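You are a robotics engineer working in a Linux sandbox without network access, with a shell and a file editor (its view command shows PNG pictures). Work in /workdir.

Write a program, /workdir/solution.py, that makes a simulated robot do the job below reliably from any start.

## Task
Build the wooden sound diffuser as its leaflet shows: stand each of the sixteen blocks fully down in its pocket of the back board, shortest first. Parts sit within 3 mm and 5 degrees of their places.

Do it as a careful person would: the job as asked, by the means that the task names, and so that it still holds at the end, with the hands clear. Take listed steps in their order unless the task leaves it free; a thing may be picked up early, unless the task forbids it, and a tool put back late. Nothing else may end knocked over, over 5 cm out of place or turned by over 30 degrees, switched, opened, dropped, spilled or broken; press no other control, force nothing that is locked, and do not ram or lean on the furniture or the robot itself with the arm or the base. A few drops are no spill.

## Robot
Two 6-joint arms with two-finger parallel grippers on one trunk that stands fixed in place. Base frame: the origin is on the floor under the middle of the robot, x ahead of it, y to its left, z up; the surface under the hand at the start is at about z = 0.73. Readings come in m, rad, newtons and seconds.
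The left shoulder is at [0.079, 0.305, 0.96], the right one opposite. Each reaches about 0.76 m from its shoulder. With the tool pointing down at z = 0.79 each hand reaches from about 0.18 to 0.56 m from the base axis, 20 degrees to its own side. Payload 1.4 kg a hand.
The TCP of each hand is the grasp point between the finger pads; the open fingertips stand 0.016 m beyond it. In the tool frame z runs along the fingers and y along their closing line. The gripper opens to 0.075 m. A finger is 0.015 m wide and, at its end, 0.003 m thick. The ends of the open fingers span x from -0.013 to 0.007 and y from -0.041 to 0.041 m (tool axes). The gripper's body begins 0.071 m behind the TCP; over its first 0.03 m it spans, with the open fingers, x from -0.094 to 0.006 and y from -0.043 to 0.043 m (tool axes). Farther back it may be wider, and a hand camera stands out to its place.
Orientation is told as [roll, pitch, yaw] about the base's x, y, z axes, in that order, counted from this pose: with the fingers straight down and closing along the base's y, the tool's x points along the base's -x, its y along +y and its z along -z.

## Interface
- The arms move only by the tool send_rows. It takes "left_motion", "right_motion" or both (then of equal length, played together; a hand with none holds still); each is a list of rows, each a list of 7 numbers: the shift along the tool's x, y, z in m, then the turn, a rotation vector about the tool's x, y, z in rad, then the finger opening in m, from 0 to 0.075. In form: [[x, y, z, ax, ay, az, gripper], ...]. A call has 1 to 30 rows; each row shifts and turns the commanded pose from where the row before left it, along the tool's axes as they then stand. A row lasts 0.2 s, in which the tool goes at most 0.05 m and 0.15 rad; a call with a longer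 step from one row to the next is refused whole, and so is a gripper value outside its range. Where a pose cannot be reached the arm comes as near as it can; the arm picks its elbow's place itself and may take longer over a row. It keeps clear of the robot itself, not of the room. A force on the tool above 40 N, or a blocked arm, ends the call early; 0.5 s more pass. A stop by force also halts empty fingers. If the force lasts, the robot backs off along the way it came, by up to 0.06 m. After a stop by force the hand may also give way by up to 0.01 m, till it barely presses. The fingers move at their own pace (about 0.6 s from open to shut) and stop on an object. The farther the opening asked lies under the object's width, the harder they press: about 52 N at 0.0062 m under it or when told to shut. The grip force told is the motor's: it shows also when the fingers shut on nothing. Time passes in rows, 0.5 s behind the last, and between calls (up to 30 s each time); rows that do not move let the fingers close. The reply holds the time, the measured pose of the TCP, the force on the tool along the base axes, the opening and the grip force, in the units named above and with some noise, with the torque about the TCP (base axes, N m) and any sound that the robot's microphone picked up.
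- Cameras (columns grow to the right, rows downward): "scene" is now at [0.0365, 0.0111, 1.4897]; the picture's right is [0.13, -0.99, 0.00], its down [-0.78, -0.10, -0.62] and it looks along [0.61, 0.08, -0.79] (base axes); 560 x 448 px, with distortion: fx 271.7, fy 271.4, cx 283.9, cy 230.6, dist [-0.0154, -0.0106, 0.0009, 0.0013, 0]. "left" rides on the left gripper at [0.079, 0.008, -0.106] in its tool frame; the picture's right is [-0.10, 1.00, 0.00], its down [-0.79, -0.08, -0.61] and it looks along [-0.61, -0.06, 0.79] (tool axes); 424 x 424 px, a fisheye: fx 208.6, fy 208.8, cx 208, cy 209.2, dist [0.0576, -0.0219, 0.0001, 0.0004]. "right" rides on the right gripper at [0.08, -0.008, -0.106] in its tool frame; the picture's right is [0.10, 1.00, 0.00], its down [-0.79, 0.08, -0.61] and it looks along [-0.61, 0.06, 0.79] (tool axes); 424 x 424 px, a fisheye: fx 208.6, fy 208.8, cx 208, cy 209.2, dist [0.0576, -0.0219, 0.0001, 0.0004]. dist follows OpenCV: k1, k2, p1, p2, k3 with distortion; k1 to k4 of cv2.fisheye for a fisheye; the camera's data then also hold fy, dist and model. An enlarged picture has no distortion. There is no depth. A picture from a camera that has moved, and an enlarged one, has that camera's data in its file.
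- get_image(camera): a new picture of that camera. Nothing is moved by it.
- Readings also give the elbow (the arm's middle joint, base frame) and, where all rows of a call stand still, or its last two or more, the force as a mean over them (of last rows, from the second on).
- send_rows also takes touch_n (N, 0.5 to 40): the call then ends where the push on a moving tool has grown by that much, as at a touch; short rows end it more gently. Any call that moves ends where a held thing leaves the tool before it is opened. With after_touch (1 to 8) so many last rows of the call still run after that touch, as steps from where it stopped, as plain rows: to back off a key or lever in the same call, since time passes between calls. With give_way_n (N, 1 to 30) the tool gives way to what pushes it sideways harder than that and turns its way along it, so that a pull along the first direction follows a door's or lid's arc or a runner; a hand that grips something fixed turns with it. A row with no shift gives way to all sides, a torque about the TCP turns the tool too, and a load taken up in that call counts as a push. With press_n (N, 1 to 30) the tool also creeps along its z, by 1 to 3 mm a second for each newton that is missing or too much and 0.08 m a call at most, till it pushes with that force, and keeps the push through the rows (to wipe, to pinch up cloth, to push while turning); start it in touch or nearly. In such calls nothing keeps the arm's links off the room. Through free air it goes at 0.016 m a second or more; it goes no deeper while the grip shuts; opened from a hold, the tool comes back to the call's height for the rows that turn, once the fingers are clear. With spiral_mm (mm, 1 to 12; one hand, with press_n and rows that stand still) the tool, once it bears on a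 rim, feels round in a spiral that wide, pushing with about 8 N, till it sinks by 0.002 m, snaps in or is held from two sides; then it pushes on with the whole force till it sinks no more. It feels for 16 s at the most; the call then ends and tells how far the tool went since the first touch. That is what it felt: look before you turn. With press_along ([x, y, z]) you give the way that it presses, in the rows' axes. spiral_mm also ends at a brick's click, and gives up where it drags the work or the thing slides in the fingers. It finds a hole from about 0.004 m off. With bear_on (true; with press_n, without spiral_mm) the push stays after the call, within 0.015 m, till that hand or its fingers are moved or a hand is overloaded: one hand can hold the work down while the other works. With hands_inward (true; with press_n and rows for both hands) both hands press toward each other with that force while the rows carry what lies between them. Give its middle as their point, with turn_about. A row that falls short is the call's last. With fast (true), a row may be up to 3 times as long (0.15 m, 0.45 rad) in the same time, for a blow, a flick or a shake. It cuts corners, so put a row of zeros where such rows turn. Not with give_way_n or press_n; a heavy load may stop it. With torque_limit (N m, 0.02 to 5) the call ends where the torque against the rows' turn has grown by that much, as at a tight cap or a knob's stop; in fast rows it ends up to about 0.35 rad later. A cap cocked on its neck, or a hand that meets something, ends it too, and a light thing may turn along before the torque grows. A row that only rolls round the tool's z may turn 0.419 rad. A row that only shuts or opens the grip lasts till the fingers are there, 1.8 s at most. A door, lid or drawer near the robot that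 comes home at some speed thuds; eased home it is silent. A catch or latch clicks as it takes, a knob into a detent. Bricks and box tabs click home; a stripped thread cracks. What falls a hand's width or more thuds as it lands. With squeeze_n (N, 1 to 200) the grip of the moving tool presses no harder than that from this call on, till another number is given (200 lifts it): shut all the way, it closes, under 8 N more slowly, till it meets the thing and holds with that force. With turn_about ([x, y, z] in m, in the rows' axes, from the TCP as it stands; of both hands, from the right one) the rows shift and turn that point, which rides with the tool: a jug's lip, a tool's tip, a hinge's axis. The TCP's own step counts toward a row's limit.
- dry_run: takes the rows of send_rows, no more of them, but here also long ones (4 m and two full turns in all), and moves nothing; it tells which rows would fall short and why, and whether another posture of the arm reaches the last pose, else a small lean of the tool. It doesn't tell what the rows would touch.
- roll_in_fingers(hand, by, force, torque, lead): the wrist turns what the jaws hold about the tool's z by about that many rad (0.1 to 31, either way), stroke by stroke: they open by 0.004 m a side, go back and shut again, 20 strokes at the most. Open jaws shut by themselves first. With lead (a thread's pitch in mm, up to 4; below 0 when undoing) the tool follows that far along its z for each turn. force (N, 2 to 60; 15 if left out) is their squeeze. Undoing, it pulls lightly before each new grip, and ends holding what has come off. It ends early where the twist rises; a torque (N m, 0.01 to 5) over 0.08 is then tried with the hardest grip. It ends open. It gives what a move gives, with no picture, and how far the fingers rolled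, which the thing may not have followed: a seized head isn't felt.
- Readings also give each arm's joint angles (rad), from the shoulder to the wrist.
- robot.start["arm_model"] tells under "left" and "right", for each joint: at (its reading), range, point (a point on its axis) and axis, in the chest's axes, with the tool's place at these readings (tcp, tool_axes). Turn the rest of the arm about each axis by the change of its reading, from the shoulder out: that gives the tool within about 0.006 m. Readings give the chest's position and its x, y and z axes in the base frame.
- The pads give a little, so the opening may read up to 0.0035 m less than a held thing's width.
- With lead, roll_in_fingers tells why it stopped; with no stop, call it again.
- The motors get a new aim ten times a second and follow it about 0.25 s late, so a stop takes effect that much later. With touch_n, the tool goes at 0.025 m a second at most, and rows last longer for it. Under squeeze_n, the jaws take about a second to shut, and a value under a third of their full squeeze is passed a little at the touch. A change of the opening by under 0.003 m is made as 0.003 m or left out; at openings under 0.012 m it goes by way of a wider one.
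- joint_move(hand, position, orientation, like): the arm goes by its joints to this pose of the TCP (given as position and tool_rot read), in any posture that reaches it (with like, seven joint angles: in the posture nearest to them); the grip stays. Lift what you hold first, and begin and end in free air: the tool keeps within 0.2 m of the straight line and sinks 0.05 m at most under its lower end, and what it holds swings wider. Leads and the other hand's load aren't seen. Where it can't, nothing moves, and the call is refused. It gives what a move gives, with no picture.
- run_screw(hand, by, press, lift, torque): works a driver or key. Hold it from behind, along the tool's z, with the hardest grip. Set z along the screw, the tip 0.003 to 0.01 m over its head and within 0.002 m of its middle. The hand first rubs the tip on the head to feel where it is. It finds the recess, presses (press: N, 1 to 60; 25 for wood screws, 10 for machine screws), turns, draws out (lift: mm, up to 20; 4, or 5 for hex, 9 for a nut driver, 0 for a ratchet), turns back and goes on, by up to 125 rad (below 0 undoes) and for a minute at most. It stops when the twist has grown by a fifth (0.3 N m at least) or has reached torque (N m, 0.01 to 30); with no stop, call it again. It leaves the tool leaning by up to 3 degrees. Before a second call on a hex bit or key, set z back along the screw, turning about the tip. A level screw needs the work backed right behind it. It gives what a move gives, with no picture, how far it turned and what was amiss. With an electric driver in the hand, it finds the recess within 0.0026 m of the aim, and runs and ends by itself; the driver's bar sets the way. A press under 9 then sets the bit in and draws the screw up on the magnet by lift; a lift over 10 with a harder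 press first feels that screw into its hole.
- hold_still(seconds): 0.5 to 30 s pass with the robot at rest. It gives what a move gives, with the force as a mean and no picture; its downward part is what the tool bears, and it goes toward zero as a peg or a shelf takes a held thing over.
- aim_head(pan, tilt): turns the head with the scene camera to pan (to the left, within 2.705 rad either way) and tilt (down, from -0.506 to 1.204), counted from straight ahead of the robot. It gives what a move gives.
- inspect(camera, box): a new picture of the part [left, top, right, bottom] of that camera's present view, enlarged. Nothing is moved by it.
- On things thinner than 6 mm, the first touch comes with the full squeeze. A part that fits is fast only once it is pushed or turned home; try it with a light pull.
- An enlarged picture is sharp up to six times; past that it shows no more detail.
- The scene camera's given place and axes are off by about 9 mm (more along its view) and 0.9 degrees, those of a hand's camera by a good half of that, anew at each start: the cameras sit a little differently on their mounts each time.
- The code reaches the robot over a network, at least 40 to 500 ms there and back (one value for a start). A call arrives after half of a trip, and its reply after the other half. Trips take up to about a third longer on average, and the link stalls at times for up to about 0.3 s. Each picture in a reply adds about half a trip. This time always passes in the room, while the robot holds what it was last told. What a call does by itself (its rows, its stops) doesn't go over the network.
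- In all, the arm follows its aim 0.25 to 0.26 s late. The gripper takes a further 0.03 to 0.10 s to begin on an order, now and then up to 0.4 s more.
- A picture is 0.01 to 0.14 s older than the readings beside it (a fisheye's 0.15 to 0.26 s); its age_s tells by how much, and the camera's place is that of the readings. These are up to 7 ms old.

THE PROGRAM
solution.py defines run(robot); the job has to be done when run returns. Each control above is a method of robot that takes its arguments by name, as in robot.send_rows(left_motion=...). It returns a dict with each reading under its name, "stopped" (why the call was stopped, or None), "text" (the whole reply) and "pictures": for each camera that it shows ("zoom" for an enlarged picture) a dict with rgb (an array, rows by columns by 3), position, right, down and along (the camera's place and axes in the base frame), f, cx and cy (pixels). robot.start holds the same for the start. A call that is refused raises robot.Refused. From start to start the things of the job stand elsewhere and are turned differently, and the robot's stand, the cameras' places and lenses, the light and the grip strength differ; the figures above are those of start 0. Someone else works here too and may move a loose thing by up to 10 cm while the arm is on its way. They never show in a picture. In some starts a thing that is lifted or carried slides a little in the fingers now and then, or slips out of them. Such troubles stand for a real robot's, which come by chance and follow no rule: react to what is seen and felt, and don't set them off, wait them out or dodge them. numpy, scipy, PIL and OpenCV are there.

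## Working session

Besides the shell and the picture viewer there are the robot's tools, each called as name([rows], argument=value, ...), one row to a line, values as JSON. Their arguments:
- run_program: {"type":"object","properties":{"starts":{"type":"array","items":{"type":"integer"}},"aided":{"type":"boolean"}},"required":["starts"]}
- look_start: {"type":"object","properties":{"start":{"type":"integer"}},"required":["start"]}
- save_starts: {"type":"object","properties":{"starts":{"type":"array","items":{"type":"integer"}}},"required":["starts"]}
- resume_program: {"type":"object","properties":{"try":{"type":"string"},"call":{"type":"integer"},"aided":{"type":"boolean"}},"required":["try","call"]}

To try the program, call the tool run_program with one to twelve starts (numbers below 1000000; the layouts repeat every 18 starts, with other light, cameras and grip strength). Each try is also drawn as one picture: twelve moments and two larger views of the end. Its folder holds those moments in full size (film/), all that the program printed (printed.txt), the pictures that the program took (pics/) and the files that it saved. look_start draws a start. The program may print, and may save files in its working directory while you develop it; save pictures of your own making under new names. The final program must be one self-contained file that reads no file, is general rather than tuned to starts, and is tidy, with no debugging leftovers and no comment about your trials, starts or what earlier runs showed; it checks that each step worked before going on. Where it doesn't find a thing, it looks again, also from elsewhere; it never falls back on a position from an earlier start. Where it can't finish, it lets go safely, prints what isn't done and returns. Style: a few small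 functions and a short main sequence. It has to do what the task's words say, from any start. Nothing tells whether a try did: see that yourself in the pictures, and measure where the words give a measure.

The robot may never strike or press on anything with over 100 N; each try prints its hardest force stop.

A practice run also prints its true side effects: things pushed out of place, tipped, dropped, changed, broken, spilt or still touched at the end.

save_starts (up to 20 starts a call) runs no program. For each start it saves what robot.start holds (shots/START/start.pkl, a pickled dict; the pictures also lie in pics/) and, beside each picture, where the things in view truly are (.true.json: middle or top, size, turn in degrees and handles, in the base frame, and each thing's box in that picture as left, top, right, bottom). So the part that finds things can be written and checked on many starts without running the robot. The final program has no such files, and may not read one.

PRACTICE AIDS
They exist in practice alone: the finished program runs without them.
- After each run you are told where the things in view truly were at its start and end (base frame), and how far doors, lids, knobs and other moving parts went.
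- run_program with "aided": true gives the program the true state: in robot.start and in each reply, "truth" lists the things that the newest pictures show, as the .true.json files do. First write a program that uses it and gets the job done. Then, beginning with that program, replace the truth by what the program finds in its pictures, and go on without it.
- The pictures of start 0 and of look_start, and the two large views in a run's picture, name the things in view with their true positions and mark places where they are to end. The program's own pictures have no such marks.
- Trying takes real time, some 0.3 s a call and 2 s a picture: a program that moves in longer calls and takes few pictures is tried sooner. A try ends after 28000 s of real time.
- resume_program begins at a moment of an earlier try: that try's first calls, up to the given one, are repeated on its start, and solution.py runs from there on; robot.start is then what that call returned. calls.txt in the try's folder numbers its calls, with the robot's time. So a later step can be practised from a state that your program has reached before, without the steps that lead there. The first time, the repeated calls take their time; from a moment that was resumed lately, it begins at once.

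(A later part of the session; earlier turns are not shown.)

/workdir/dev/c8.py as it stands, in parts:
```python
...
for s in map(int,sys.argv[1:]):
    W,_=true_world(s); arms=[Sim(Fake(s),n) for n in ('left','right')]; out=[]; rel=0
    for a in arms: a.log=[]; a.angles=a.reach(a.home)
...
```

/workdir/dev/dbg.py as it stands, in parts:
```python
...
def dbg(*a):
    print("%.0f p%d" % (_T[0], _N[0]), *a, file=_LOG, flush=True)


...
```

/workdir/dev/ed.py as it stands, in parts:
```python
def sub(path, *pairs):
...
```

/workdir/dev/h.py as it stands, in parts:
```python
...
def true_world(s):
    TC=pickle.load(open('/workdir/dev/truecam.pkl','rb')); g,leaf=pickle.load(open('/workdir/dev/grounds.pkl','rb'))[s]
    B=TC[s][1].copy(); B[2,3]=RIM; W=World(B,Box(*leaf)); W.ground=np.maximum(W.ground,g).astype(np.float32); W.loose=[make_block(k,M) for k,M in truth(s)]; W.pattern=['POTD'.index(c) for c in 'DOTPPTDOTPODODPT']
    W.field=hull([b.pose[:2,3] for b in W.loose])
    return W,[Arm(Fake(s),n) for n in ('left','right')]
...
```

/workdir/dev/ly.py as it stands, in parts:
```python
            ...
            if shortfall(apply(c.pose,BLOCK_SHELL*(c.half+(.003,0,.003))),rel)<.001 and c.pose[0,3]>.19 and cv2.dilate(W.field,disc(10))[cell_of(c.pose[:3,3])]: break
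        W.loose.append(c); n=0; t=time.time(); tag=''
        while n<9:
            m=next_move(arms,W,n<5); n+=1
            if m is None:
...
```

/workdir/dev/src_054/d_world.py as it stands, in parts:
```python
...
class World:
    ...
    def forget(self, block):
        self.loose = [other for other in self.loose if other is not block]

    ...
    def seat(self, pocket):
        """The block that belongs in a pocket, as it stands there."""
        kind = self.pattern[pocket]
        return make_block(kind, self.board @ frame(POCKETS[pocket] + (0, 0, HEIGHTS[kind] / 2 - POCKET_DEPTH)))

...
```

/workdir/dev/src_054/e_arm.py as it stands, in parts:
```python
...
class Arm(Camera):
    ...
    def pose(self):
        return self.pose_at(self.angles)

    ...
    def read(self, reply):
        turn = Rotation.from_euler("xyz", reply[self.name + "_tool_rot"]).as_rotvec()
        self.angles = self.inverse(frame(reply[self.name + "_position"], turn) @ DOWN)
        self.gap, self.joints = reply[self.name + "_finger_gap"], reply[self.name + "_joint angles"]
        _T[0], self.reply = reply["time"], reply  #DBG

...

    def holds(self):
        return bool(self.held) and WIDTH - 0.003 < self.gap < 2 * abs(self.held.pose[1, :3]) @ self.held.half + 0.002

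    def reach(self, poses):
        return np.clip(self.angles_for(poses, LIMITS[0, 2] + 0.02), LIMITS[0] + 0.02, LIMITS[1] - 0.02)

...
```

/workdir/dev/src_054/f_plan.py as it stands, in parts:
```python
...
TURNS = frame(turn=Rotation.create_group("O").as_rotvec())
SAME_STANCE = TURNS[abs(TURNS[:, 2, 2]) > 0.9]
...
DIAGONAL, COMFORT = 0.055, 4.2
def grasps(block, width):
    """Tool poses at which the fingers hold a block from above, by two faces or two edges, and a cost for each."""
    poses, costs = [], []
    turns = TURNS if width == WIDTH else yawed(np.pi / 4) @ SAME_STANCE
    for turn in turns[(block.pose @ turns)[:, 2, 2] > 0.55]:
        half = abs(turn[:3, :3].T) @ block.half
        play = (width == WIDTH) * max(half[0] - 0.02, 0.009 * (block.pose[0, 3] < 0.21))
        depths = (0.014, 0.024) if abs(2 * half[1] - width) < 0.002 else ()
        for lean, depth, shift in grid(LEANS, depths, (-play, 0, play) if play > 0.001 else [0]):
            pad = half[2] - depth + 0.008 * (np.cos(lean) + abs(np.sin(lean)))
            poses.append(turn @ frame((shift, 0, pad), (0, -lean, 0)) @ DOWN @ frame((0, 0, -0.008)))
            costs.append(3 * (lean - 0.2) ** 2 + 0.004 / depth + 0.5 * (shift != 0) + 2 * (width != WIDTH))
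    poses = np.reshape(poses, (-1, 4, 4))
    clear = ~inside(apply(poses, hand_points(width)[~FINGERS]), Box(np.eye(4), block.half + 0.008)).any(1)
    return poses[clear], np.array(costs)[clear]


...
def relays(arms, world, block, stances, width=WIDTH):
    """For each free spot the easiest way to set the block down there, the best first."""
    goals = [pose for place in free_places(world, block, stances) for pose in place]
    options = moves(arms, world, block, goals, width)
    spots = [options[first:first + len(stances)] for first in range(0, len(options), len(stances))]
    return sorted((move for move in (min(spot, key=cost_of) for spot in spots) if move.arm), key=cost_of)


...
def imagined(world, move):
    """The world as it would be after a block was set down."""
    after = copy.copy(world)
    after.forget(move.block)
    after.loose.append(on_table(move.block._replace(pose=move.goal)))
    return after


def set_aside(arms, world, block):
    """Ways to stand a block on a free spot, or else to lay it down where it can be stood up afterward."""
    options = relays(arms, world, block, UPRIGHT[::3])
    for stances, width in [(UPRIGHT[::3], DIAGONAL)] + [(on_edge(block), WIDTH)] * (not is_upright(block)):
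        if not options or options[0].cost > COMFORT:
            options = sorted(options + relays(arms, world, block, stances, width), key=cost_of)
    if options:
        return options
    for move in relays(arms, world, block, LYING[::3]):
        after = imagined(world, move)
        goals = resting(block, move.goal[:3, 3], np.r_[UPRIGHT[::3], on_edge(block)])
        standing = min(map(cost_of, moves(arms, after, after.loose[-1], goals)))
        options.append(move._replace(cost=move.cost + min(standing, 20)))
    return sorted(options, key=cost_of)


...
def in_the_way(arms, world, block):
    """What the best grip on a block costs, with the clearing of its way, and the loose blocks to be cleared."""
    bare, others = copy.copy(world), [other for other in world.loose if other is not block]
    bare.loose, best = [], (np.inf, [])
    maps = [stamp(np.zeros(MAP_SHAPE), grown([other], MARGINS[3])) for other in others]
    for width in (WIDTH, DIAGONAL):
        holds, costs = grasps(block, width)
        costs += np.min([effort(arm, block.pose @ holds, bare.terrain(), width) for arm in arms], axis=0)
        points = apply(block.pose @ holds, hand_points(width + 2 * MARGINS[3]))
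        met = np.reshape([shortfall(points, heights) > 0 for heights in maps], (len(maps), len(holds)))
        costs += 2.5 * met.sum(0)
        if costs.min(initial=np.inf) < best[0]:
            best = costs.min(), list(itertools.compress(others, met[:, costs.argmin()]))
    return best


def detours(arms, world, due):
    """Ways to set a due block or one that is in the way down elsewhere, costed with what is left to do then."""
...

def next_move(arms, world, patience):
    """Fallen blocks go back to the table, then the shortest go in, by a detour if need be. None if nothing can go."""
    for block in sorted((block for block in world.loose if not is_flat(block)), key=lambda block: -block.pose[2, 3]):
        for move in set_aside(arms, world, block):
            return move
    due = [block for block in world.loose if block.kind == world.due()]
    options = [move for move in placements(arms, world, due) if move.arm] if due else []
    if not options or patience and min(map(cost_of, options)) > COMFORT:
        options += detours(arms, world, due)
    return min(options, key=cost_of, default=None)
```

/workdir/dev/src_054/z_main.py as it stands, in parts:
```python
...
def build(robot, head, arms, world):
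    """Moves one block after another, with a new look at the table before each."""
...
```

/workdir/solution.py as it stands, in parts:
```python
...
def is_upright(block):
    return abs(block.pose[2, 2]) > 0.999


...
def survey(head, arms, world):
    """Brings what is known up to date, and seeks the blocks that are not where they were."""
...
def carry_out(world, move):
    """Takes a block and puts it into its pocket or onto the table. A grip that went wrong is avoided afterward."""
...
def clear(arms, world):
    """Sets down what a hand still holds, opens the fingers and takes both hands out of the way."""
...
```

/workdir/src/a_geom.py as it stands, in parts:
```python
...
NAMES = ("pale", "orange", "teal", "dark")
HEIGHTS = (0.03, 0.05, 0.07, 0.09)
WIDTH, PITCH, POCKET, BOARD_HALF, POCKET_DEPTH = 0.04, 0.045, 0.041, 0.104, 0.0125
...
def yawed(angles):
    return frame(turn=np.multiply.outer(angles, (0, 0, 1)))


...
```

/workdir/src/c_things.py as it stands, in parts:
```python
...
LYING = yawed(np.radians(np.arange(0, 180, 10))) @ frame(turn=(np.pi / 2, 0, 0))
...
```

```bash
cd /workdir; dev/ev 055_ "MISS|SECOND" 30; n=$(dev/lg 055_start699 | grep -n "does not get where" | head -1 | cut -d: -f1); dev/lg 055_start699 | sed -n "$((n-16)),$((n+10))p"
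```

```text
== 055_start699 rim 1 slid 4 relays 2 high 0 doubt 3
38 p10 RESET [0.7 -0.4 -0.1 0. 0.1 0.1]
53 p13 RESET [0.3 0.2 -0.1 -0.1 0.1 -0.]
78 p21 RESET [0.2 -0. -0. -0. 0.1 -0.3]
102 p27 RESET [0. 0.1 -0. -0. -0. -0.]
160 p35 RESET [-0.3 0.2 -0.9 -0.1 -0.1 -0.1]
168 p38 MISHAP there is no room for the hand
176 p38 RESET [0.1 -0.1 -0. -0. -0. -0.1]
239 p48 RESET [0.4 -0.2 -0.6 0.1 0.1 0.2]
315 p61 RESET [-0.1 -0. -0.2 -0. -0. 0.]
372 p71 RESET [0.5 0.1 -0.4 -0. 0.2 0.]
437 p81 RESET [0.4 -0.1 0.2 0.1 0.1 0.]
500 p91 RESET [0.5 -0.2 -0. -0.1 0.1 0.1]
566 p101 RESET [-0.1 -0. -0.2 0. -0. 0.1]
631 p111 RESET [-0. 0.1 -0. -0. -0. -0.]
640 p115 LOST teal [0.41 0.18 0.76]
640 p115 MISHAP the block is no longer where it was
648 p115 RESET [0. -0.1 -0.2 -0. -0. 0.]
648 p117 FOUND teal [0.5 0.22 0.77] [0. 0. 1.]
674 p123 RESET [0.4 0. 0.3 0. 0. -0.]
697 p129 RESET [0.5 -0.2 0. -0. 0.2 -0.1]
720 p132 RESET [-0.4 0.3 0.1 -0. -0. -0.1]
720 p132 MISHAP stopped in row 13 (left hand): the held thing left the tool; the commanded pose is now the measured one
731 p132 RESET [1.3 0.1 0.7 -0. 0.2 0.1]
731 p134 LOST teal [0.49 0.14 0.76]
738 p137 SECOND [0.46 0.14 0.75] [-0. 1. -0.] 0.87 -> 0.82 1.00 moved 2 True
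738 p137 FOUND teal [0.46 0.14 0.75] [-0. 1. -0.]
744 p137 RESET [0.1 0.1 0.1 0.1 0. 0.2]
744 p137 FOUND teal [0.51 0.12 0.76] [0. 0. 1.]
768 p143 RESET [0.3 0.1 -0.2 0. 0. -0.]
792 p149 RESET [2.4 0.1 -3.3 0. -0.2 -0.5]
== 055_start702 rim 1 slid 1 relays 0 high 0 doubt 1
28 p8 MISS [-0. 0.04 -0.08 0.04 0. -0.]
35 p10 RESET [1.4 1.9 0.3 0.1 0.1 0.1]
42 p11 MISS [0. 0.03 -0.04 0.02 -0. -0.01]
48 p13 RESET [1.1 0.4 -0.7 -0.1 0.1 -0.1]
60 p18 MISS [-0.01 0.02 -0.04 0.02 -0. 0.01]
69 p21 RESET [0.4 0.1 -0.1 0.1 0.1 -0.1]
90 p27 RESET [-0.1 -0.3 0.1 -0. -0. -0.1]
144 p35 RESET [2.2 -0.5 2. 0.1 0.5 0.1]
149 p37 MISS [-0.01 0.03 -0.04 0.02 -0. -0.]
195 p45 RESET [-0.5 -0.8 -3.8 0.1 -0.4 -0.2]
200 p47 MISS [-0.01 -0.02 0.04 -0.01 -0. 0.]
243 p55 RESET [1. 0.1 -0.4 -0. 0.2 -0.]
252 p59 LOST pale [0.59 -0.14 0.74]
252 p59 MISHAP the block is no longer where it was
261 p59 RESET [2. 1. 0.2 -0.1 0.3 -0.]
261 p63 FOUND pale [0.55 -0.22 0.74] [-0. -0. 1.]
289 p69 RESET [4. 0.1 1.9 0.1 0.4 -0.1]
310 p75 RESET [1. -1.6 -0.2 -0.1 0.2 -0.1]
391 p86 RESET [1.4 0.1 -1.1 -0.1 0.2 -0.1]
406 p90 RESET [0.6 0.4 0.1 -0.2 0.2 -0.]
406 p90 MISHAP stopped in row 7 (left hand): the held thing left the tool; the commanded pose is now the measured one
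417 p90 RESET [-0.3 -0.2 -0.8 -0. -0.1 0.1]
417 p92 FOUND orange [0.33 0.24 0.76] [0. -0. 1.]
439 p98 RESET [1. 2.8 0.3 0. 0.1 -0.6]
460 p104 RESET [0.8 -0.2 -5.5 0.4 -1. -0.3]
518 p112 RESET [1.7 -0.7 1.4 0.1 0.5 0.2]
577 p122 RESET [2.3 0.8 -0.3 -0.2 0.5 -0.1]
625 p132 RESET [1.7 0.9 2.1 -0.2 0.4 -0.1]
694 p142 RESET [0.9 -0.2 0.6 0.1 0.2 0.]
758 p152 RESET [0.6 -0.2 0.1 -0.1 0.1 -0.1]
== 055_start705 rim 1 slid 3 relays 3 high 0 doubt 0
23 p8 MISS [-0. -0.02 0.08 -0.03 -0. 0.]
29 p10 RESET [1.2 0.1 0.9 0. 0.3 0.1]
43 p14 RESET [0.9 -0.6 0.7 -0.1 0.2 -0.3]
61 p22 RESET [0. 0. 0. 0. 0. -0.]
79 p28 RESET [0.5 0.1 -0.2 -0. 0.1 0.]
120 p36 RESET [-0.1 0.3 0. -0.1 -0. -0.1]
193 p49 RESET [2. 1.1 1.7 -0.1 0.4 -0.1]
241 p59 RESET [-0.3 -0.2 0.1 -0. -0. 0.1]
285 p69 RESET [-0. 0.3 0. 0.1 -0. 0.3]
332 p79 RESET [0. -0.5 -0.5 0. -0.2 -0.1]
387 p89 RESET [0.7 -0.3 0.1 0. 0. 0.]
425 p97 RESET [0.1 0.3 -0.2 0.1 -0.1 0.2]
430 p99 MISS [0.01 -0.02 0.05 -0.03 -0. -0.]
474 p107 RESET [0.9 -0.1 0.5 -0. 0.2 0.]
474 p109 MOVE orange right None 5.0 [0.62 -0.17 0.75] lean 30 DIAG [0.4 -0.16]
489 p111 RESET [0.3 -0.5 -0. -0. 0.1 0.]
489 p111 MISHAP stopped in row 7 (right hand): the held thing left the tool; the commanded pose is now the measured one
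501 p111 RESET [1.4 -0. 0.9 -0. 0.3 -0.1]
508 p117 SECOND [0.63 -0.18 0.76] [0. 0. 1.] 0.78 -> 0.75 0.78 moved 7 1
508 p117 FOUND orange [0.62 -0.18 0.76] [0. -0. 1.]
514 p117 RESET [0.9 -0.3 -0.1 -0.1 0.1 -0.1]
532 p123 RESET [2. -0.8 -2.7 -0. -0.3 -0.1]
550 p129 RESET [0.1 0. 0. 0. 0.1 -0.1]
571 p134 MISS [0. 0.02 0.02 -0.05 0. -0.]
582 p134 RESET [0.3 -0.3 -1.3 0.1 0. 0.]
630 p144 RESET [0.1 -0.3 -2.4 0. -0.1 -0.2]
676 p154 RESET [0.1 -0.4 0.2 0.1 0.1 0.1]
716 p164 RESET [-0. -0.5 -0.1 -0.1 0. -0.1]
767 p174 RESET [-0.1 -0. 0.1 0.1 -0. 0.1]
816 p184 RESET [1. 0.8 0.4 -0.1 0.2 -0.1]
997 p186 travel left choice 0 of 1 z [867.74 888.49 926.35 963.71 1000.]
1006 p186 RESET [0.1 -0.2 -0.2 -0. 0.1 -0.1]
1006 p188 review ['3:0.80/0.38/0.5', '9:0.80/0.69/0.6', '14:0.83/0.62/0.2', '4:0.84/0.69/0.2', '1:0.82/0.78/0.2', '7:0.86/0.78/0.7', '12:0.86/0.78/0.6', '10:0.88/0.69/0.2', '2:0.84/0.69/0.4', '15:0.82/0.78/0.3']
1006 p188 survey 10 6 {} 
1006 p188 MOVE teal left None 4.4 [0.45 0.15 0.75] lean -50 [0.34 -0.2]
1006 p188 travel left choice 0 of 1 z [1002.17 940.4 886.63 868.43 867.08]
1014 p189 look left score 0.89 fix [1.1 1. -3.5 0.3 -0.6 -0.1]
1018 p190 look left score 1.00 fix [-1.5 0. -0.1 0.3 0.1 0.1]
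1021 p190 trim 1 [-0.11 -0.02 3.7]
1024 p190 margin 0.006 at grasp [1.4 0.7 -0.3 -0. -0. -0.2]
1026 p190 gap 39.0
1028 p191 held kept 0.87 [-1. -1.5 0.1] slid 0.96 [-2.6 1.9 8.1] pieces 23
1028 p191 travel left choice 6 of 7 z [808.53 869.42 902.59 886.37 805.59]
1040 p191 SHORT left hand out of reach, approached as far as the arm can: row 10 (row 10: the arm would meet the robot's body; short by 0.009 m and 0.052 rad)
1040 p191 MISS [-0.04 0.19 -0.33 0.12 0.09 -0.28]
1042 p191 RESET [1.2 1. -0.4 -0. 0.2 0.2]
1042 p191 MISHAP the arm does not get where it was sent
1042 p191 travel left choice 0 of 4 z [806.72 806.42 806.15 805.89 805.59]
1044 p192 look left score 0.75 fix [-4. 3.4 2.7 -0.4 -0.3 -0.3]
1044 p193 held kept 0.83 [0.1 0.8 -0.1] slid 0.87 [-3.3 8.5 8.8] pieces 23
1050 p193 set down [4.2 -1.9 -1.5 1.3 1.2 -0.2]
1057 p193 travel left choice 0 of 1 z [887.55 876.16 920.24 960.54 1000.]
1068 p193 RESET [1. -0.4 0.6 0.2 0.1 -0.1]
1068 p195 review ['3:0.73/0.38/0.6', '9:0.84/0.69/0.6', '14:0.83/0.62/0.2', '4:0.84/0.69/0.2', '1:0.86/0.78/0.2', '7:0.86/0.78/0.7', '12:0.86/0.78/0.6', '10:0.88/0.69/0.1', '2:0.84/0.69/0.4', '15:0.79/0.78/0.3']
1068 p195 survey 10 6 {} 
1068 p195 MOVE teal right 8 0.8 [0.38 -0.18 0.77] lean 15 [0.3 0.08]
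1068 p195 travel right choice 0 of 1 z [1000.65 958.75 917.87 879.1 867.4]
```

```bash
cd /workdir && dev/lg 055_start705 | sed -n '/p109 MOVE/,/p123 RESET/p' | grep -v travel | cut -c1-170 | head -40; python - <<'E'
import glob,re,collections
C=collections.Counter()
for f in sorted(glob.glob('/workdir/runs/0[345]*/dbg.txt')):
    L=open(f).read().splitlines(); cur=None
    for l in L:
        if ' MOVE ' in l: cur='DIAG' if 'DIAG' in l else 'face'; C[cur,'n']+=1; ml=l
        elif 'MISHAP' in l and cur:
            k='left' if 'left the tool' in l else 'drop' if 'test drop' in l else 'other'; C[cur,k]+=1
            if cur=='DIAG' and k!='drop': print(f.split('/')[3],re.sub(' +',' ',ml)[:90],'|',l[:70])
            cur=None
print(sorted(C.items()))
E
```

```text
474 p109 MOVE orange right None 5.0 [0.62 -0.17 0.75] lean 30 DIAG [0.4 -0.16]
479 p110 look right score 0.88 fix [1. -0.5 -0.4 -0. 0.2 0.3]
482 p111 look right score 0.96 fix [-0.1 0.1 -0.4 -0.4 -0.3 -0.]
482 p111 trim 0 [-0.24 0.68 -5.28]
484 p111 margin 0.008 at grasp [-1. 1.6 -0.9 0.1 -0.1 -0.1]
486 p111 gap 55.2
489 p111 RESET [0.3 -0.5 -0. -0. 0.1 0.]
489 p111 MISHAP stopped in row 7 (right hand): the held thing left the tool; the commanded pose is now the measured one
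501 p111 RESET [1.4 -0. 0.9 -0. 0.3 -0.1]
501 p113 review ['14:0.87/0.62/0.2', '3:0.73/0.38/0.3', '4:0.84/0.69/0.3', '9:0.80/0.69/1.1', '7:0.86/0.78/0.4', '12:0.89/0.78/0.4', '1:0.84/0.69/0.4']
501 p115 fits scene [(0.73, True), (0.74, True), (0.77, True), (0.77, True), (0.78, True), (0.79, True)]
508 p116 look right score 0.90 fix [1.6 0.4 -0.3 0.2 0.5 -0.6]
508 p117 stances [(0.75, np.True_), (0.75, np.True_), (0.67, np.False_)]
508 p117 SECOND [0.63 -0.18 0.76] [0. 0. 1.] 0.78 -> 0.75 0.78 moved 7 1
508 p117 FOUND orange [0.62 -0.18 0.76] [0. -0. 1.]
514 p117 RESET [0.9 -0.3 -0.1 -0.1 0.1 -0.1]
516 p118 look left score 0.85 fix [-0.5 -1.4 -6.7 -0.2 -0.4 -0.6]
519 p119 look left score 0.86 fix [0.2 -1.2 0.7 -0. 0.2 0.2]
521 p120 look left score 0.88 fix [-0.2 -0.7 -0.3 -0.1 -0.1 0.2]
524 p121 look left score 0.86 fix [-1.6 0.9 0.4 0.1 0.4 0.]
526 p122 look left score 0.86 fix [0.9 -0. -0. 0.1 -0. -0.]
528 p123 look left score 0.84 fix [-0.1 0.7 -0.4 -0.3 -0.3 -0.2]
532 p123 RESET [2. -0.8 -2.7 -0. -0.3 -0.1]
033_start187 294 p62 MOVE pale right None 8.9 [ 0.66 -0.32 0.74] lean 45 DIAG [ 0.59 -0.15] | 305 p64 MISHAP the block is no longer where it was
055_start705 474 p109 MOVE orange right None 5.0 [ 0.62 -0.17 0.75] lean 30 DIAG [ 0.4 -0.16] | 489 p111 MISHAP stopped in row 7 (right hand): the held thing left the
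[(('DIAG', 'left'), 1), (('DIAG', 'n'), 11), (('DIAG', 'other'), 1), (('face', 'drop'), 49), (('face', 'left'), 10), (('face', 'n'), 1026), (('face', 'other'), 100)]
```

```bash
cd /workdir/dev && cat > dg.py <<'E'
from h import *
for s in map(int,sys.argv[1:]):
    W,arms=true_world(s); rel=0; out=[]
    while W.loose and len(out)<30:
        m=next_move(arms,W,rel<5)
        if m is None: out.append('NONE'); break
        if m.pocket is None: rel+=1; W=imagined(W,m); out.append(('DIAG' if m.width>WIDTH else 'aside')+'%s%.1f'%(NAMES[m.block.kind][0],m.cost))
        else: rel=0; W.forget(m.block); W.seated[m.pocket]=W.seat(m.pocket); out.append('.' if m.cost<4.2 else '%.0f'%m.cost)
    print(s,' '.join(out),flush=True)
E
./c1all dg.py; sed -i 's/+ 2 \* (width != WIDTH))/+ 4 * (width != WIDTH))/' ../src/f_plan.py; grep -n "width != WIDTH" ../src/f_plan.py; ./c1all dg.py
```

```text
0 . . . asidet4.2 . . . . . . . . . . . . .
1 . . . asided3.1 . . . . . . . . . . . . .
2 . . . . . . . . . . . . . . . .
3 . . . . . . asided2.3 . asidet4.9 . . . . . . . . DIAGd5.4 .
4 . . . . . . asided2.4 . asidet2.5 . . . . . . . . .
5 . . . . . . . . . . . . . . . .
6 . . . asided2.9 . . . . asided2.4 . . . . . . . . .
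7 . . . DIAGp8.6 . . . . . . . . . . . . .
8 . . . DIAGp6.4 . . . . . . . . asided2.8 . . . . .
9 . asided1.9 . . asided3.2 . . . . . . . . . . . . .
10 . . . . . . . . . . . . . . . .
11 . . . asided3.7 . . . . . . . . . . . . .
12 . . . . . . . . . . . . . . . .
13 . . asidet2.2 . asidet4.0 . . . asidet6.7 asidet3.0 . asided8.4 DIAGo6.2 . . . . . . . . .
14 . . . . . . . asided2.0 . . . . DIAGt6.2 . . . . .
15 . . . . . . . . . . . . . . . .
16 . . . asidet2.9 . . . . . . . . . . . . .
17 . . . DIAGp5.6 . . . . . . . . . . . . .
24:            costs.append(3 * (lean - 0.2) ** 2 + 0.004 / depth + 0.5 * (shift != 0) + 4 * (width != WIDTH))
0 . . . asidet4.2 . . . . . . . . . . . . .
1 . . . asided3.1 . . . . . . . . . . . . .
2 . . . . . . . . . . . . . . . .
3 . . . . . . asided2.3 . asidet4.9 . . . . . . . . 6
4 . . . . . . asided2.4 . asidet2.5 . . . . . . . . .
5 . . . . . . . . . . . . . . . .
6 . . . asided2.9 . . . . asided2.4 . . . . . . . . .
7 . . . DIAGp10.6 . . . . . . . . . . . . .
8 . . . asided7.6 asidet3.0 . . . . . . . . . . . . .
9 . asided1.9 . . asided3.2 . . . . . . . . . . . . .
10 . . . . . . . . . . . . . . . .
11 . . . asided3.7 . . . . . . . . . . . . .
12 . . . . . . . . . . . . . . . .
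13 . . asidet2.2 . asidet4.0 . . . asidet6.7 asidet3.0 . asided10.4 DIAGo8.2 . . . . . . . . .
14 . . . . . . . asided2.0 . . . . DIAGt8.2 . . . . .
15 . . . . . . . . . . . . . . . .
16 . . . asidet2.9 . . . . . . . . . . . . .
17 . . . asided7.2 asided7.2 asided7.2 asided7.2 asided7.2 asided7.2 asided7.2 asided7.2 asided7.2 asided7.2 asided7.2 asided7.2 asided7.2 asided7.2 asided7.2 asided7.2 asided7.2 asided7.2 asided7.2 asided7.2 asided7.2 asided7.2 asided7.2 asided7.2 asided7.2 asided7.2 asided7.2
```

```bash
cd /workdir/dev && cat > dg2.py <<'E'
from h import *
W,arms=true_world(17); rel=0
for n in range(7):
    m=next_move(arms,W,rel<5)
    if m.pocket is None:
        due=[b for b in W.loose if b.kind==W.due()]
        print('due',[b.pose[:2,3] for b in due],'way',[(round(w[0],1),[(NAMES[o.kind],o.pose[:2,3]) for o in w[1]]) for w in (in_the_way(arms,W,b) for b in due)])
        print('  opts',sorted((round(x.cost,1),NAMES[x.block.kind],x.width) for x in detours(arms,W,due))[:14:2])
        print('  ',NAMES[m.block.kind],m.block.pose[:2,3],'->',m.goal[:2,3],m.cost)
        rel+=1; W=imagined(W,m)
    else: rel=0; W.forget(m.block); W.seated[m.pocket]=W.seat(m.pocket)
E
python dg2.py; cat ../src/z_main.py | sed -n 22,50p
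```

```text
due [array([0.199, 0.214])] way [(np.float64(3.4), [('dark', array([0.259, 0.134]))])]
  opts [(np.float64(7.2), 'dark', 0.04), (np.float64(7.2), 'dark', 0.04), (np.float64(7.6), 'pale', 0.055), (np.float64(9.3), 'pale', 0.055), (np.float64(21.2), 'pale', 0.055)]
   dark [0.259 0.134] -> [0.29  0.144] 7.198181631187231
due [array([0.199, 0.214])] way [(np.float64(3.4), [('dark', array([0.29 , 0.144]))])]
  opts [(np.float64(7.2), 'dark', 0.04), (np.float64(7.2), 'dark', 0.04), (np.float64(8.0), 'pale', 0.055), (np.float64(11.9), 'pale', 0.055)]
   dark [0.29  0.144] -> [0.266 0.136] 7.195441068835422
due [array([0.199, 0.214])] way [(np.float64(3.4), [('dark', array([0.266, 0.136]))])]
  opts [(np.float64(7.2), 'dark', 0.04), (np.float64(7.2), 'dark', 0.04), (np.float64(8.4), 'pale', 0.055), (np.float64(11.7), 'pale', 0.055), (np.float64(27.0), 'pale', 0.055)]
   dark [0.266 0.136] -> [0.29  0.144] 7.197184809071954
due [array([0.199, 0.214])] way [(np.float64(3.4), [('dark', array([0.29 , 0.144]))])]
  opts [(np.float64(7.2), 'dark', 0.04), (np.float64(7.2), 'dark', 0.04), (np.float64(8.0), 'pale', 0.055), (np.float64(11.9), 'pale', 0.055)]
   dark [0.29  0.144] -> [0.266 0.136] 7.195441068835422
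            print(f"Looking again: {mishap}.")


def build(robot, head, arms, world):
    """Moves one block after another, with a new look at the table before each."""
    asides = idle = 0
    for rounds_left in range(70, 0, -1):
        try:
            clear(arms, world)
            survey(head, arms, world)
            if len(world.seated) == 16 or idle > 2 or rounds_left < 4:
                return
            move = next_move(arms, world, asides < 5)
            idle = 0 if move else idle + 1
            if move:
                asides = asides + 1 if move.pocket is None else 0
                carry_out(world, move)
            else:
                world.mistrust()
        except (Mishap, robot.Refused) as mishap:
            print(f"Trying anew: {mishap}.")
            dbg("MISHAP", mishap)  #DBG
            state("m%d" % _N[0], world, arms)  #DBG


def run(robot):
    head, arms = Head(robot), [Arm(robot, name) for name in ("left", "right")]
    world = prepare(robot, head, arms)
    if not world:
```

```bash
cd /workdir/dev && python - <<'E'
from ed import sub
sub('f_plan.py',('def next_move(arms, world, patience):','def next_move(arms, world, asides):'),
('''    if not options or patience and min(map(cost_of, options)) > COMFORT:
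        options += detours(arms, world, due)
''','''    if not options or len(asides) < 5 and min(map(cost_of, options)) > COMFORT:
        for move in detours(arms, world, due):
            repeats = sum(norm((goal - move.goal)[:3, 3]) < 0.02 for goal in asides)
            options.append(move._replace(cost=move.cost + 3 * repeats))
'''))
sub('z_main.py',('    asides = idle = 0\n','    asides, idle = [], 0  # where blocks were set down since the last one went in; rounds without a move\n'),
('next_move(arms, world, asides < 5)','next_move(arms, world, asides)'),
('asides = asides + 1 if move.pocket is None else 0','asides = [*asides, move.goal] if move.pocket is None else []'))
E
sed -i 's/rel=0; out/rel=[]; out/; s/rel<5/rel/; s/rel+=1;/rel=rel+[m.goal];/; s/else: rel=0;/else: rel=[];/' dg.py
sed -i 's/n=0; t=time.time(); tag=/n=0; A=[]; t=time.time(); tag=/; s/next_move(arms,W,n<5)/next_move(arms,W,A)/; s/^            W=imagined(W,m)/            W=imagined(W,m); A.append(m.goal)/' ly.py
sed -i 's/out=\[\]; rel=0/out=[]; rel=[]/; s/rel<4/rel/; s/rel+=1;/rel=rel+[m.goal];/; s/else: rel=0;/else: rel=[];/' c8.py
python dg.py 17; sed -i 's/+ 4 \* (width != WIDTH))/+ 2 * (width != WIDTH))/' ../src/f_plan.py; ./c1all dg.py | tr '\n' '|' | sed 's/ \././g'; echo; ./c1all ly.py
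```

```text
17 . . . asided7.2 asided7.2 asided7.2 asided4.7 asidep2.8 . . . . . . . . . . . . .
0... asidet4.2.............|1... asided3.1.............|2................|3...... asided2.3. asidet4.9........ DIAGd5.4.|4...... asided2.4. asidet2.5.........|5................|6... asided2.9.... asided2.4.........|7... DIAGp8.6.............|8... DIAGp6.4........ asided2.8.....|9. asided1.9.. asided3.2.............|10................|11... asided3.7.............|12................|13.. asidet2.2. asidet4.0... asidet6.7 asidet3.0. asided8.4 DIAGo6.2.........|14....... asided2.0.... DIAGt6.2.....|15................|16... asidet2.9.............|17... DIAGp5.6.............|
0 t t ot ot . t u u
   NONE 1 pale '' [ 0.593 -0.186] rel [ 0.171 -0.139] axis 88 way inf []
1 NONE ot olu t t . u t
2 t u t t . u . u
   NONE 3 orange '' [ 0.586 -0.213] rel [ 0.114 -0.216] axis 110 way inf []
3 t t ou NONE . u . u
   NONE 4 orange '' [ 0.193 -0.223] rel [-0.129 -0.175] axis 121 way inf []
4 lt t NONE ot t t t u
5 u ot olu t u t u .
6 ot ou t ot u u . u
   NONE 7 pale '' [ 0.573 -0.188] rel [ 0.151 -0.14 ] axis 100 way inf []
   NONE 7 pale '' [ 0.592 -0.28 ] rel [ 0.17  -0.233] axis 65 way inf []
   NONE 7 teal '' [0.593 0.061] rel [0.171 0.108] axis 86 way inf []
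7 NONE NONE t t NONE u . .
8 ot ot u t t o u u
bad 6 of 72 moves 2.09 max s 3
   NONE 9 orange '' [ 0.638 -0.04 ] rel [0.166 0.007] axis 98 way inf []
9 olot oot NONE ot ou t u u
   NONE 10 pale '' [ 0.598 -0.111] rel [ 0.176 -0.064] axis 101 way inf []
   NONE 10 teal '' [0.591 0.043] rel [0.169 0.09 ] axis 90 way inf []
10 NONE t t t NONE ou u u
11 olt t t olu . ot t u
12 t lt t t lu u u .
   NONE 13 teal '' [ 0.568 -0.051] rel [ 0.146 -0.004] axis 117 way inf []
13 ot t t olu NONE u . t
14 t t t t ou t t l
   NONE 15 pale '' [ 0.219 -0.169] rel [-0.103 -0.172] axis 80 way inf []
15 oto NONE t t u u t .
   NONE 16 teal '' [0.627 0.088] rel [0.155 0.136] axis 81 way inf []
16 ot ou u t t NONE u u
17 ot olu oot oolu ot u u u
bad 6 of 72 moves 2.42 max s 6
```

```bash
cd /workdir/dev && python - <<'E'
from ed import sub
sub('f_plan.py',
('    turns = TURNS if width == WIDTH else yawed(np.pi / 4) @ SAME_STANCE\n','    turns = yawed(np.pi / 4) @ SAME_STANCE if width == DIAGONAL else TURNS\n'),
('if abs(2 * half[1] - width) < 0.002 else ()','if abs(2 * half[1] - width) < 0.002 and width < 0.075 else ()'),
('''    for move in relays(arms, world, block, LYING[::3]):
''','''    for move in relays(arms, world, block, LYING[::3]) or relays(arms, world, block, LYING[::3], HEIGHTS[block.kind]):
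'''),
('    for width in (WIDTH, DIAGONAL):\n','    for width in (WIDTH, DIAGONAL, HEIGHTS[block.kind]):\n'))
sub('e_arm.py',(('    def holds(self):','    def reach('),'''    def holds(self):
        across = 2 * abs(self.held.pose[1, :3]) @ self.held.half if self.held else 0
        return bool(self.held) and min(across, WIDTH) - 0.003 < self.gap < across + 0.002

'''))
E
./c1all ly.py; grep -l "def run(robot)" *.py | grep -v final
```

```text
0 t t u ot . t u u
1 lt ot lu t t . u t
2 t u t t . u . u
3 t t t olu . u . u
4 lt t olt ot t t t u
5 u ot lt t u t u .
6 ot lt t ot u u . u
7 lt lu t t ol u . .
8 t ot u t t o u u
bad 0 of 72 moves 2.12 max s 3
9 t ot lu ot t t u u
10 lt t t t lu ou u u
11 olt t t olu . ot t u
12 t lt t t lu u u .
13 ot t t olu lt u . t
14 t t t t ou t t l
15 to ollt t t u u t .
16 ot ou u t t olu u u
17 t t olu lu t u u u
bad 0 of 72 moves 2.35 max s 5
build.py
shim.py
sol_016.py
sol_022.py
sol_031.py
sol_033.py
sol_035.py
sol_037dev.py
z_ex1.py
z_ex10.py
z_ex11.py
z_ex12.py
z_ex13.py
z_ex14.py
z_ex15.py
z_ex2.py
z_ex3.py
z_ex4.py
z_ex5.py
z_ex6.py
z_ex7.py
z_ex8.py
z_ex9.py
```

```bash
cd /workdir/dev && python - <<'E'
from ed import sub
sub('f_plan.py',
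('''    turns = yawed(np.pi / 4) @ SAME_STANCE if width == DIAGONAL else TURNS
''','''    turns = yawed(np.pi / 4) @ SAME_STANCE if width == DIAGONAL else TURNS
    extra = {WIDTH: 0, DIAGONAL: 2}.get(width, 8)  # held by its ends, a block can only be turned where it lies
'''),
('+ 2 * (width != WIDTH))','+ extra)'))
E
./c1all ly.py | tr '\n' '|'; echo; ls -t z_ex*.py | head -2; cat $(ls -t z_ex*.py | head -1)
```

```text
0 t t ot ot . t u u|1 lt ot olu t t . u t|2 t u t t . u . u|3 t t ou olu . u . u|4 lt t olt ot t t t u|5 u ot lt t u t u .|6 ot ou t ot u u . u|7 lt lu t t ol u . .|8 ot ot u t t o u u|bad 0 of 72 moves 2.18 max s 3|9 olot oot lu ot ou t u u|10 lt t t t lu ou u u|11 olt t t olu . ot t u|12 t lt t t lu u u .|13 ot t t olu lt u . t|14 t t t t ou t t l|15 oto ollt t t u u t .|16 ot ou u t t olu u u|17 ot olu oot lu ot u u u|bad 0 of 72 moves 2.49 max s 7|
z_ex15.py
z_ex14.py


# ---------------------------------------------------------------- the job

def prepare(robot, head, arms):
    """Takes stock of the table and calibrates the hands. Where that fails, it looks again from another angle."""
    world = None
    for pan, tilt in ((0, 1.0), (-0.15, 0.85), (0.15, 1.15)):
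        try:
            if world:
                park(arms, world)
            for arm in arms:
                arm.follow(arm.reach(arm.home)[None], 0.15)
            head.aim(pan, tilt)
            world = discover(head)
            for arm in arms:
                calibrate(arm, world)
            if world.pattern:
                return world
            raise Mishap("the leaflet can't be read")
        except (Mishap, robot.Refused) as mishap:
            print(f"Looking again: {mishap}.")


def build(robot, head, arms, world):
    """Moves one block after another, with a new look at the table before each."""
    asides = idle = 0
    for rounds_left in range(70, 0, -1):
        try:
            clear(arms, world)
            survey(head, arms, world)
            if len(world.seated) == 16 or idle > 2 or rounds_left < 4:
                return
            move = next_move(arms, world, asides < 5)
            idle = 0 if move else idle + 1
            if move:
                asides = asides + 1 if move.pocket is None else 0
                carry_out(world, move)
            else:
                world.mistrust()
        except (Mishap, robot.Refused) as mishap:
            print(f"Trying anew: {mishap}.")
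            dbg("MISHAP", mishap)  #DBG
            state("m%d" % _N[0], world, arms)  #DBG


def run(robot):
    head, arms = Head(robot), [Arm(robot, name) for name in ("left", "right")]
    world = prepare(robot, head, arms)
    for kind in (1, 2, 3, 0):
        try:
            clear(arms, world); survey(head, arms, world)
            opts = [m for b in world.loose if b.kind == kind for m in relays(arms, world, b, LYING[::3])[:1]]
            if not opts: print("no lay", kind); continue
            carry_out(world, min(opts, key=cost_of))
            clear(arms, world); survey(head, arms, world)
            b = [b for b in world.loose if b.kind == kind and not is_upright(b)]
            if not b: print("not lying", kind); continue
            opts = relays(arms, world, b[0], on_edge(b[0]))
            if not opts: print("no edge", kind); continue
            print("edge", kind, "cost %.1f" % opts[0].cost, opts[0].goal[:3, 3].round(3))
            carry_out(world, opts[0])
            clear(arms, world); survey(head, arms, world)
            print("after", kind, [(b.pose[:3, 3].round(3).tolist(), bool(is_upright(b))) for b in world.loose if b.kind == kind and norm((b.pose - opts[0].goal)[:2, 3]) < 0.05], world.lacking())
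        except Mishap as m:
            print("mishap", kind, m)
```

```bash
cd /workdir/dev && python - <<'E'
s=open('/workdir/src/z_main.py').read()
s=s.replace('''    build(robot, head, arms, world)
''','''    for kind in (0, 1, 2):
        try:
            clear(arms, world); survey(head, arms, world)
            opts = [m for b in world.loose if b.kind == kind for m in relays(arms, world, b, LYING[::3])[:1]]
            if not opts: print("no lay", kind); continue
            carry_out(world, min(opts, key=cost_of))
            for rep in range(2):
                clear(arms, world); survey(head, arms, world)
                b = [b for b in world.loose if b.kind == kind and not is_upright(b)]
                if not b: print("not lying", kind); break
                opts = relays(arms, world, b[0], LYING[::3], HEIGHTS[kind])
                if not opts: print("no end grip", kind); break
                carry_out(world, opts[0])
                print("by ends ok", kind, "cost %.1f" % opts[0].cost)
        except Mishap as m:
            print("mishap", kind, m)
    build(robot, head, arms, world)
''')
open('z_ex16.py','w').write(s)
E
cd /workdir && python dev/build.py dev/z_ex16.py && python dev/lint.py | head -1; grep -c "by ends ok" solution.py
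```

```text
1800 lines
undefined set()
1
```

run_program(starts=[685,687,691,694])

```text
start 685: the program ran to its end; ended at 1649 s after 1002 calls; force stops 0; side effects: none; picture: runs/056_start685/film.png
truly, at the start (base frame, m): pale diffuser block middle [0.568, -0.334, 0.745], turned 166.0 degrees; pale diffuser block middle [0.431, 0.109, 0.745], turned -92.0 degrees; pale diffuser block middle [0.412, 0.19, 0.745], turned 89.0 degrees; pale diffuser block middle [0.594, -0.21, 0.745], turned -98.0 degrees; orange diffuser block middle [0.592, 0.147, 0.755], turned -146.0 degrees; orange diffuser block middle [0.304, -0.29, 0.755], turned -137.0 degrees; orange diffuser block middle [0.519, -0.205, 0.755], turned 3.0 degrees; orange diffuser block middle [0.588, 0.033, 0.755], turned -59.0 degrees; teal diffuser block middle [0.456, -0.235, 0.765], turned -161.0 degrees; teal diffuser block middle [0.379, -0.21, 0.765], turned 20.0 degrees; teal diffuser block middle [0.293, -0.212, 0.765], turned -73.0 degrees; teal diffuser block middle [0.302, 0.122, 0.765], turned 1.0 degrees; dark diffuser block middle [0.422, -0.32, 0.775], turned 14.0 degrees; dark diffuser block middle [0.362, 0.126, 0.775], turned 78.0 degrees; dark diffuser block middle [0.493, 0.133, 0.775], turned 8.0 degrees; dark diffuser block middle [0.567, -0.086, 0.775], turned -100.0 degrees
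truly, at the end (base frame, m): pale diffuser block middle [0.398, -0.025, 0.76], turned 180.0 degrees; pale diffuser block middle [0.353, -0.07, 0.76], turned 180.0 degrees; pale diffuser block middle [0.443, 0.02, 0.76], turned 0.0 degrees; pale diffuser block middle [0.487, -0.115, 0.76], turned -90.0 degrees; orange diffuser block middle [0.398, -0.07, 0.77], turned 180.0 degrees; orange diffuser block middle [0.443, -0.114, 0.77], turned -89.0 degrees; orange diffuser block middle [0.353, 0.02, 0.77], turned 0.0 degrees; orange diffuser block middle [0.487, -0.025, 0.77], turned -90.0 degrees; teal diffuser block middle [0.443, -0.024, 0.78], turned 180.0 degrees; teal diffuser block middle [0.488, -0.069, 0.78], turned 0.0 degrees; teal diffuser block middle [0.353, -0.114, 0.78], turned -90.0 degrees; teal diffuser block middle [0.398, 0.02, 0.78], turned 0.0 degrees; dark diffuser block middle [0.488, 0.02, 0.79], turned -91.0 degrees; dark diffuser block middle [0.442, -0.069, 0.79], turned 0.0 degrees; dark diffuser block middle [0.353, -0.025, 0.79], turned 0.0 degrees; dark diffuser block middle [0.398, -0.114, 0.79], turned -90.0 degrees
no end grip 0
by ends ok 1 cost 9.0
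by ends ok 1 cost 9.0
no lay 2
Trying anew: stopped in row 7 (left hand): the held thing left the tool; the commanded pose is now the measured one.
Trying anew: stopped in row 7 (right hand): the held thing left the tool; the commanded pose is now the measured one.
Trying anew: stopped in row 8 (right hand): the held thing left the tool; the commanded pose is now the measured one.
Trying anew: stopped in row 7 (right hand): the held thing left the tool; the commanded pose is now the measured one.
All sixteen blocks are in their pockets.

start 687: the program ran to its end; ended at 1447 s after 718 calls; force stops 0; side effects: none; picture: runs/056_start687/film.png
truly, at the start (base frame, m): pale diffuser block middle [0.314, -0.106, 0.745], turned -77.0 degrees; pale diffuser block middle [0.477, 0.15, 0.745], turned -114.0 degrees; pale diffuser block middle [0.387, 0.221, 0.745], turned -116.0 degrees; pale diffuser block middle [0.48, -0.207, 0.745], turned 136.0 degrees; orange diffuser block middle [0.541, 0.267, 0.755], turned 25.0 degrees; orange diffuser block middle [0.622, -0.17, 0.755], turned -32.0 degrees; orange diffuser block middle [0.619, -0.28, 0.755], turned -120.0 degrees; orange diffuser block middle [0.627, 0.041, 0.755], turned -95.0 degrees; teal diffuser block middle [0.544, 0.2, 0.765], turned -96.0 degrees; teal diffuser block middle [0.367, 0.143, 0.765], turned -180.0 degrees; teal diffuser block middle [0.345, -0.219, 0.765], turned -73.0 degrees; teal diffuser block middle [0.632, 0.101, 0.765], turned -1.0 degrees; dark diffuser block middle [0.553, -0.166, 0.775], turned -19.0 degrees; dark diffuser block middle [0.477, 0.222, 0.775], turned -90.0 degrees; dark diffuser block middle [0.615, 0.224, 0.775], turned 66.0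 degrees; dark diffuser block middle [0.634, -0.034, 0.775], turned -83.0 degrees
truly, at the end (base frame, m): pale diffuser block middle [0.404, -0.019, 0.76], turned -90.0 degrees; pale diffuser block middle [0.493, 0.07, 0.76], turned 0.0 degrees; pale diffuser block middle [0.448, 0.025, 0.76], turned -90.0 degrees; pale diffuser block middle [0.538, -0.065, 0.76], turned 90.0 degrees; orange diffuser block middle [0.404, 0.07, 0.77], turned -90.0 degrees; orange diffuser block middle [0.448, -0.02, 0.77], turned 1.0 degrees; orange diffuser block middle [0.493, -0.064, 0.77], turned -90.0 degrees; orange diffuser block middle [0.538, 0.025, 0.77], turned -90.0 degrees; teal diffuser block middle [0.493, 0.025, 0.78], turned -90.0 degrees; teal diffuser block middle [0.448, 0.07, 0.78], turned -90.0 degrees; teal diffuser block middle [0.538, -0.02, 0.78], turned -89.0 degrees; teal diffuser block middle [0.404, -0.064, 0.78], turned -180.0 degrees; dark diffuser block middle [0.448, -0.065, 0.79], turned 0.0 degrees; dark diffuser block middle [0.403, 0.025, 0.79], turned -180.0 degrees; dark diffuser block middle [0.538, 0.07, 0.79], turned 90.0 degrees; dark diffuser block middle [0.493, -0.019, 0.79], turned -90.0 degrees
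mishap 0 the block does not get down to the table
no lay 1
mishap 2 the block does not get down to the table
Trying anew: the block turns between the fingers.
All sixteen blocks are in their pockets.

start 691: the program ran to its end; ended at 1738 s after 1093 calls; force stops 0; side effects: none; picture: runs/056_start691/film.png
truly, at the start (base frame, m): pale diffuser block middle [0.578, -0.244, 0.745], turned 151.0 degrees; pale diffuser block middle [0.437, 0.209, 0.745], turned -83.0 degrees; pale diffuser block middle [0.357, 0.22, 0.745], turned -162.0 degrees; pale diffuser block middle [0.659, -0.318, 0.745], turned 123.0 degrees; orange diffuser block middle [0.521, 0.202, 0.755], turned -74.0 degrees; orange diffuser block middle [0.471, -0.327, 0.755], turned -179.0 degrees; orange diffuser block middle [0.274, -0.352, 0.755], turned -114.0 degrees; orange diffuser block middle [0.435, 0.101, 0.755], turned -108.0 degrees; teal diffuser block middle [0.5, 0.113, 0.765], turned -87.0 degrees; teal diffuser block middle [0.482, -0.246, 0.765], turned 165.0 degrees; teal diffuser block middle [0.298, -0.23, 0.765], turned -140.0 degrees; teal diffuser block middle [0.585, 0.096, 0.765], turned 176.0 degrees; dark diffuser block middle [0.392, -0.211, 0.775], turned -177.0 degrees; dark diffuser block middle [0.599, 0.172, 0.775], turned -9.0 degrees; dark diffuser block middle [0.338, 0.147, 0.775], turned 55.0 degrees; dark diffuser block middle [0.575, -0.012, 0.775], turned 6.0 degrees
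truly, at the end (base frame, m): pale diffuser block middle [0.354, -0.07, 0.76], turned 180.0 degrees; pale diffuser block middle [0.399, -0.025, 0.76], turned 180.0 degrees; pale diffuser block middle [0.444, 0.02, 0.76], turned -180.0 degrees; pale diffuser block middle [0.488, -0.114, 0.76], turned 90.0 degrees; orange diffuser block middle [0.443, -0.115, 0.77], turned -90.0 degrees; orange diffuser block middle [0.488, -0.024, 0.77], turned -90.0 degrees; orange diffuser block middle [0.354, 0.02, 0.77], turned -90.0 degrees; orange diffuser block middle [0.399, -0.069, 0.77], turned 180.0 degrees; teal diffuser block middle [0.354, -0.114, 0.78], turned 180.0 degrees; teal diffuser block middle [0.443, -0.025, 0.78], turned 179.0 degrees; teal diffuser block middle [0.488, -0.07, 0.78], turned 90.0 degrees; teal diffuser block middle [0.399, 0.02, 0.78], turned 0.0 degrees; dark diffuser block middle [0.444, -0.07, 0.79], turned 180.0 degrees; dark diffuser block middle [0.354, -0.025, 0.79], turned -90.0 degrees; dark diffuser block middle [0.398, -0.114, 0.79], turned -1.0 degrees; dark diffuser block middle [0.488, 0.02, 0.79], turned 1.0 degrees
by ends ok 0 cost 8.9
by ends ok 0 cost 8.7
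mishap 1 there is no room for the hand
by ends ok 2 cost 8.8
by ends ok 2 cost 8.8
Trying anew: the block does not go into its pocket.
Trying anew: stopped in row 12 (right hand): the arm was blocked (forearm on something outside); the commanded pose is now the measured one.
All sixteen blocks are in their pockets.

start 694: the program ran to its end; ended at 1324 s after 823 calls; force stops 0; side effects: none; picture: runs/056_start694/film.png
truly, at the start (base frame, m): pale diffuser block middle [0.514, -0.21, 0.745], turned -87.0 degrees; pale diffuser block middle [0.596, -0.061, 0.745], turned 27.0 degrees; pale diffuser block middle [0.338, 0.194, 0.745], turned 111.0 degrees; pale diffuser block middle [0.577, -0.179, 0.745], turned -157.0 degrees; orange diffuser block middle [0.427, 0.126, 0.755], turned -159.0 degrees; orange diffuser block middle [0.421, -0.196, 0.755], turned 24.0 degrees; orange diffuser block middle [0.283, -0.313, 0.755], turned 92.0 degrees; orange diffuser block middle [0.551, -0.274, 0.755], turned -119.0 degrees; teal diffuser block middle [0.602, 0.204, 0.765], turned -88.0 degrees; teal diffuser block middle [0.284, -0.208, 0.765], turned -61.0 degrees; teal diffuser block middle [0.39, -0.328, 0.765], turned -68.0 degrees; teal diffuser block middle [0.583, 0.084, 0.765], turned -74.0 degrees; dark diffuser block middle [0.462, -0.307, 0.775], turned -84.0 degrees; dark diffuser block middle [0.423, 0.204, 0.775], turned 142.0 degrees; dark diffuser block middle [0.528, 0.183, 0.775], turned 180.0 degrees; dark diffuser block middle [0.5, 0.115, 0.775], turned 55.0 degrees
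truly, at the end (base frame, m): pale diffuser block middle [0.487, -0.114, 0.76], turned -180.0 degrees; pale diffuser block middle [0.443, 0.02, 0.76], turned 0.0 degrees; pale diffuser block middle [0.398, -0.024, 0.76], turned 90.0 degrees; pale diffuser block middle [0.353, -0.069, 0.76], turned 180.0 degrees; orange diffuser block middle [0.488, -0.025, 0.77], turned -90.0 degrees; orange diffuser block middle [0.398, -0.069, 0.77], turned 0.0 degrees; orange diffuser block middle [0.443, -0.114, 0.77], turned -180.0 degrees; orange diffuser block middle [0.353, 0.02, 0.77], turned -90.0 degrees; teal diffuser block middle [0.398, 0.02, 0.78], turned -90.0 degrees; teal diffuser block middle [0.353, -0.114, 0.78], turned 0.0 degrees; teal diffuser block middle [0.488, -0.069, 0.78], turned -90.0 degrees; teal diffuser block middle [0.443, -0.025, 0.78], turned -90.0 degrees; dark diffuser block middle [0.398, -0.114, 0.79], turned -90.0 degrees; dark diffuser block middle [0.487, 0.02, 0.79], turned 180.0 degrees; dark diffuser block middle [0.443, -0.069, 0.79], turned -180.0 degrees; dark diffuser block middle [0.353, -0.025, 0.79], turned -90.0 degrees
by ends ok 0 cost 8.9
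by ends ok 0 cost 8.7
by ends ok 1 cost 8.9
by ends ok 1 cost 8.9
no end grip 2
All sixteen blocks are in their pockets.
```

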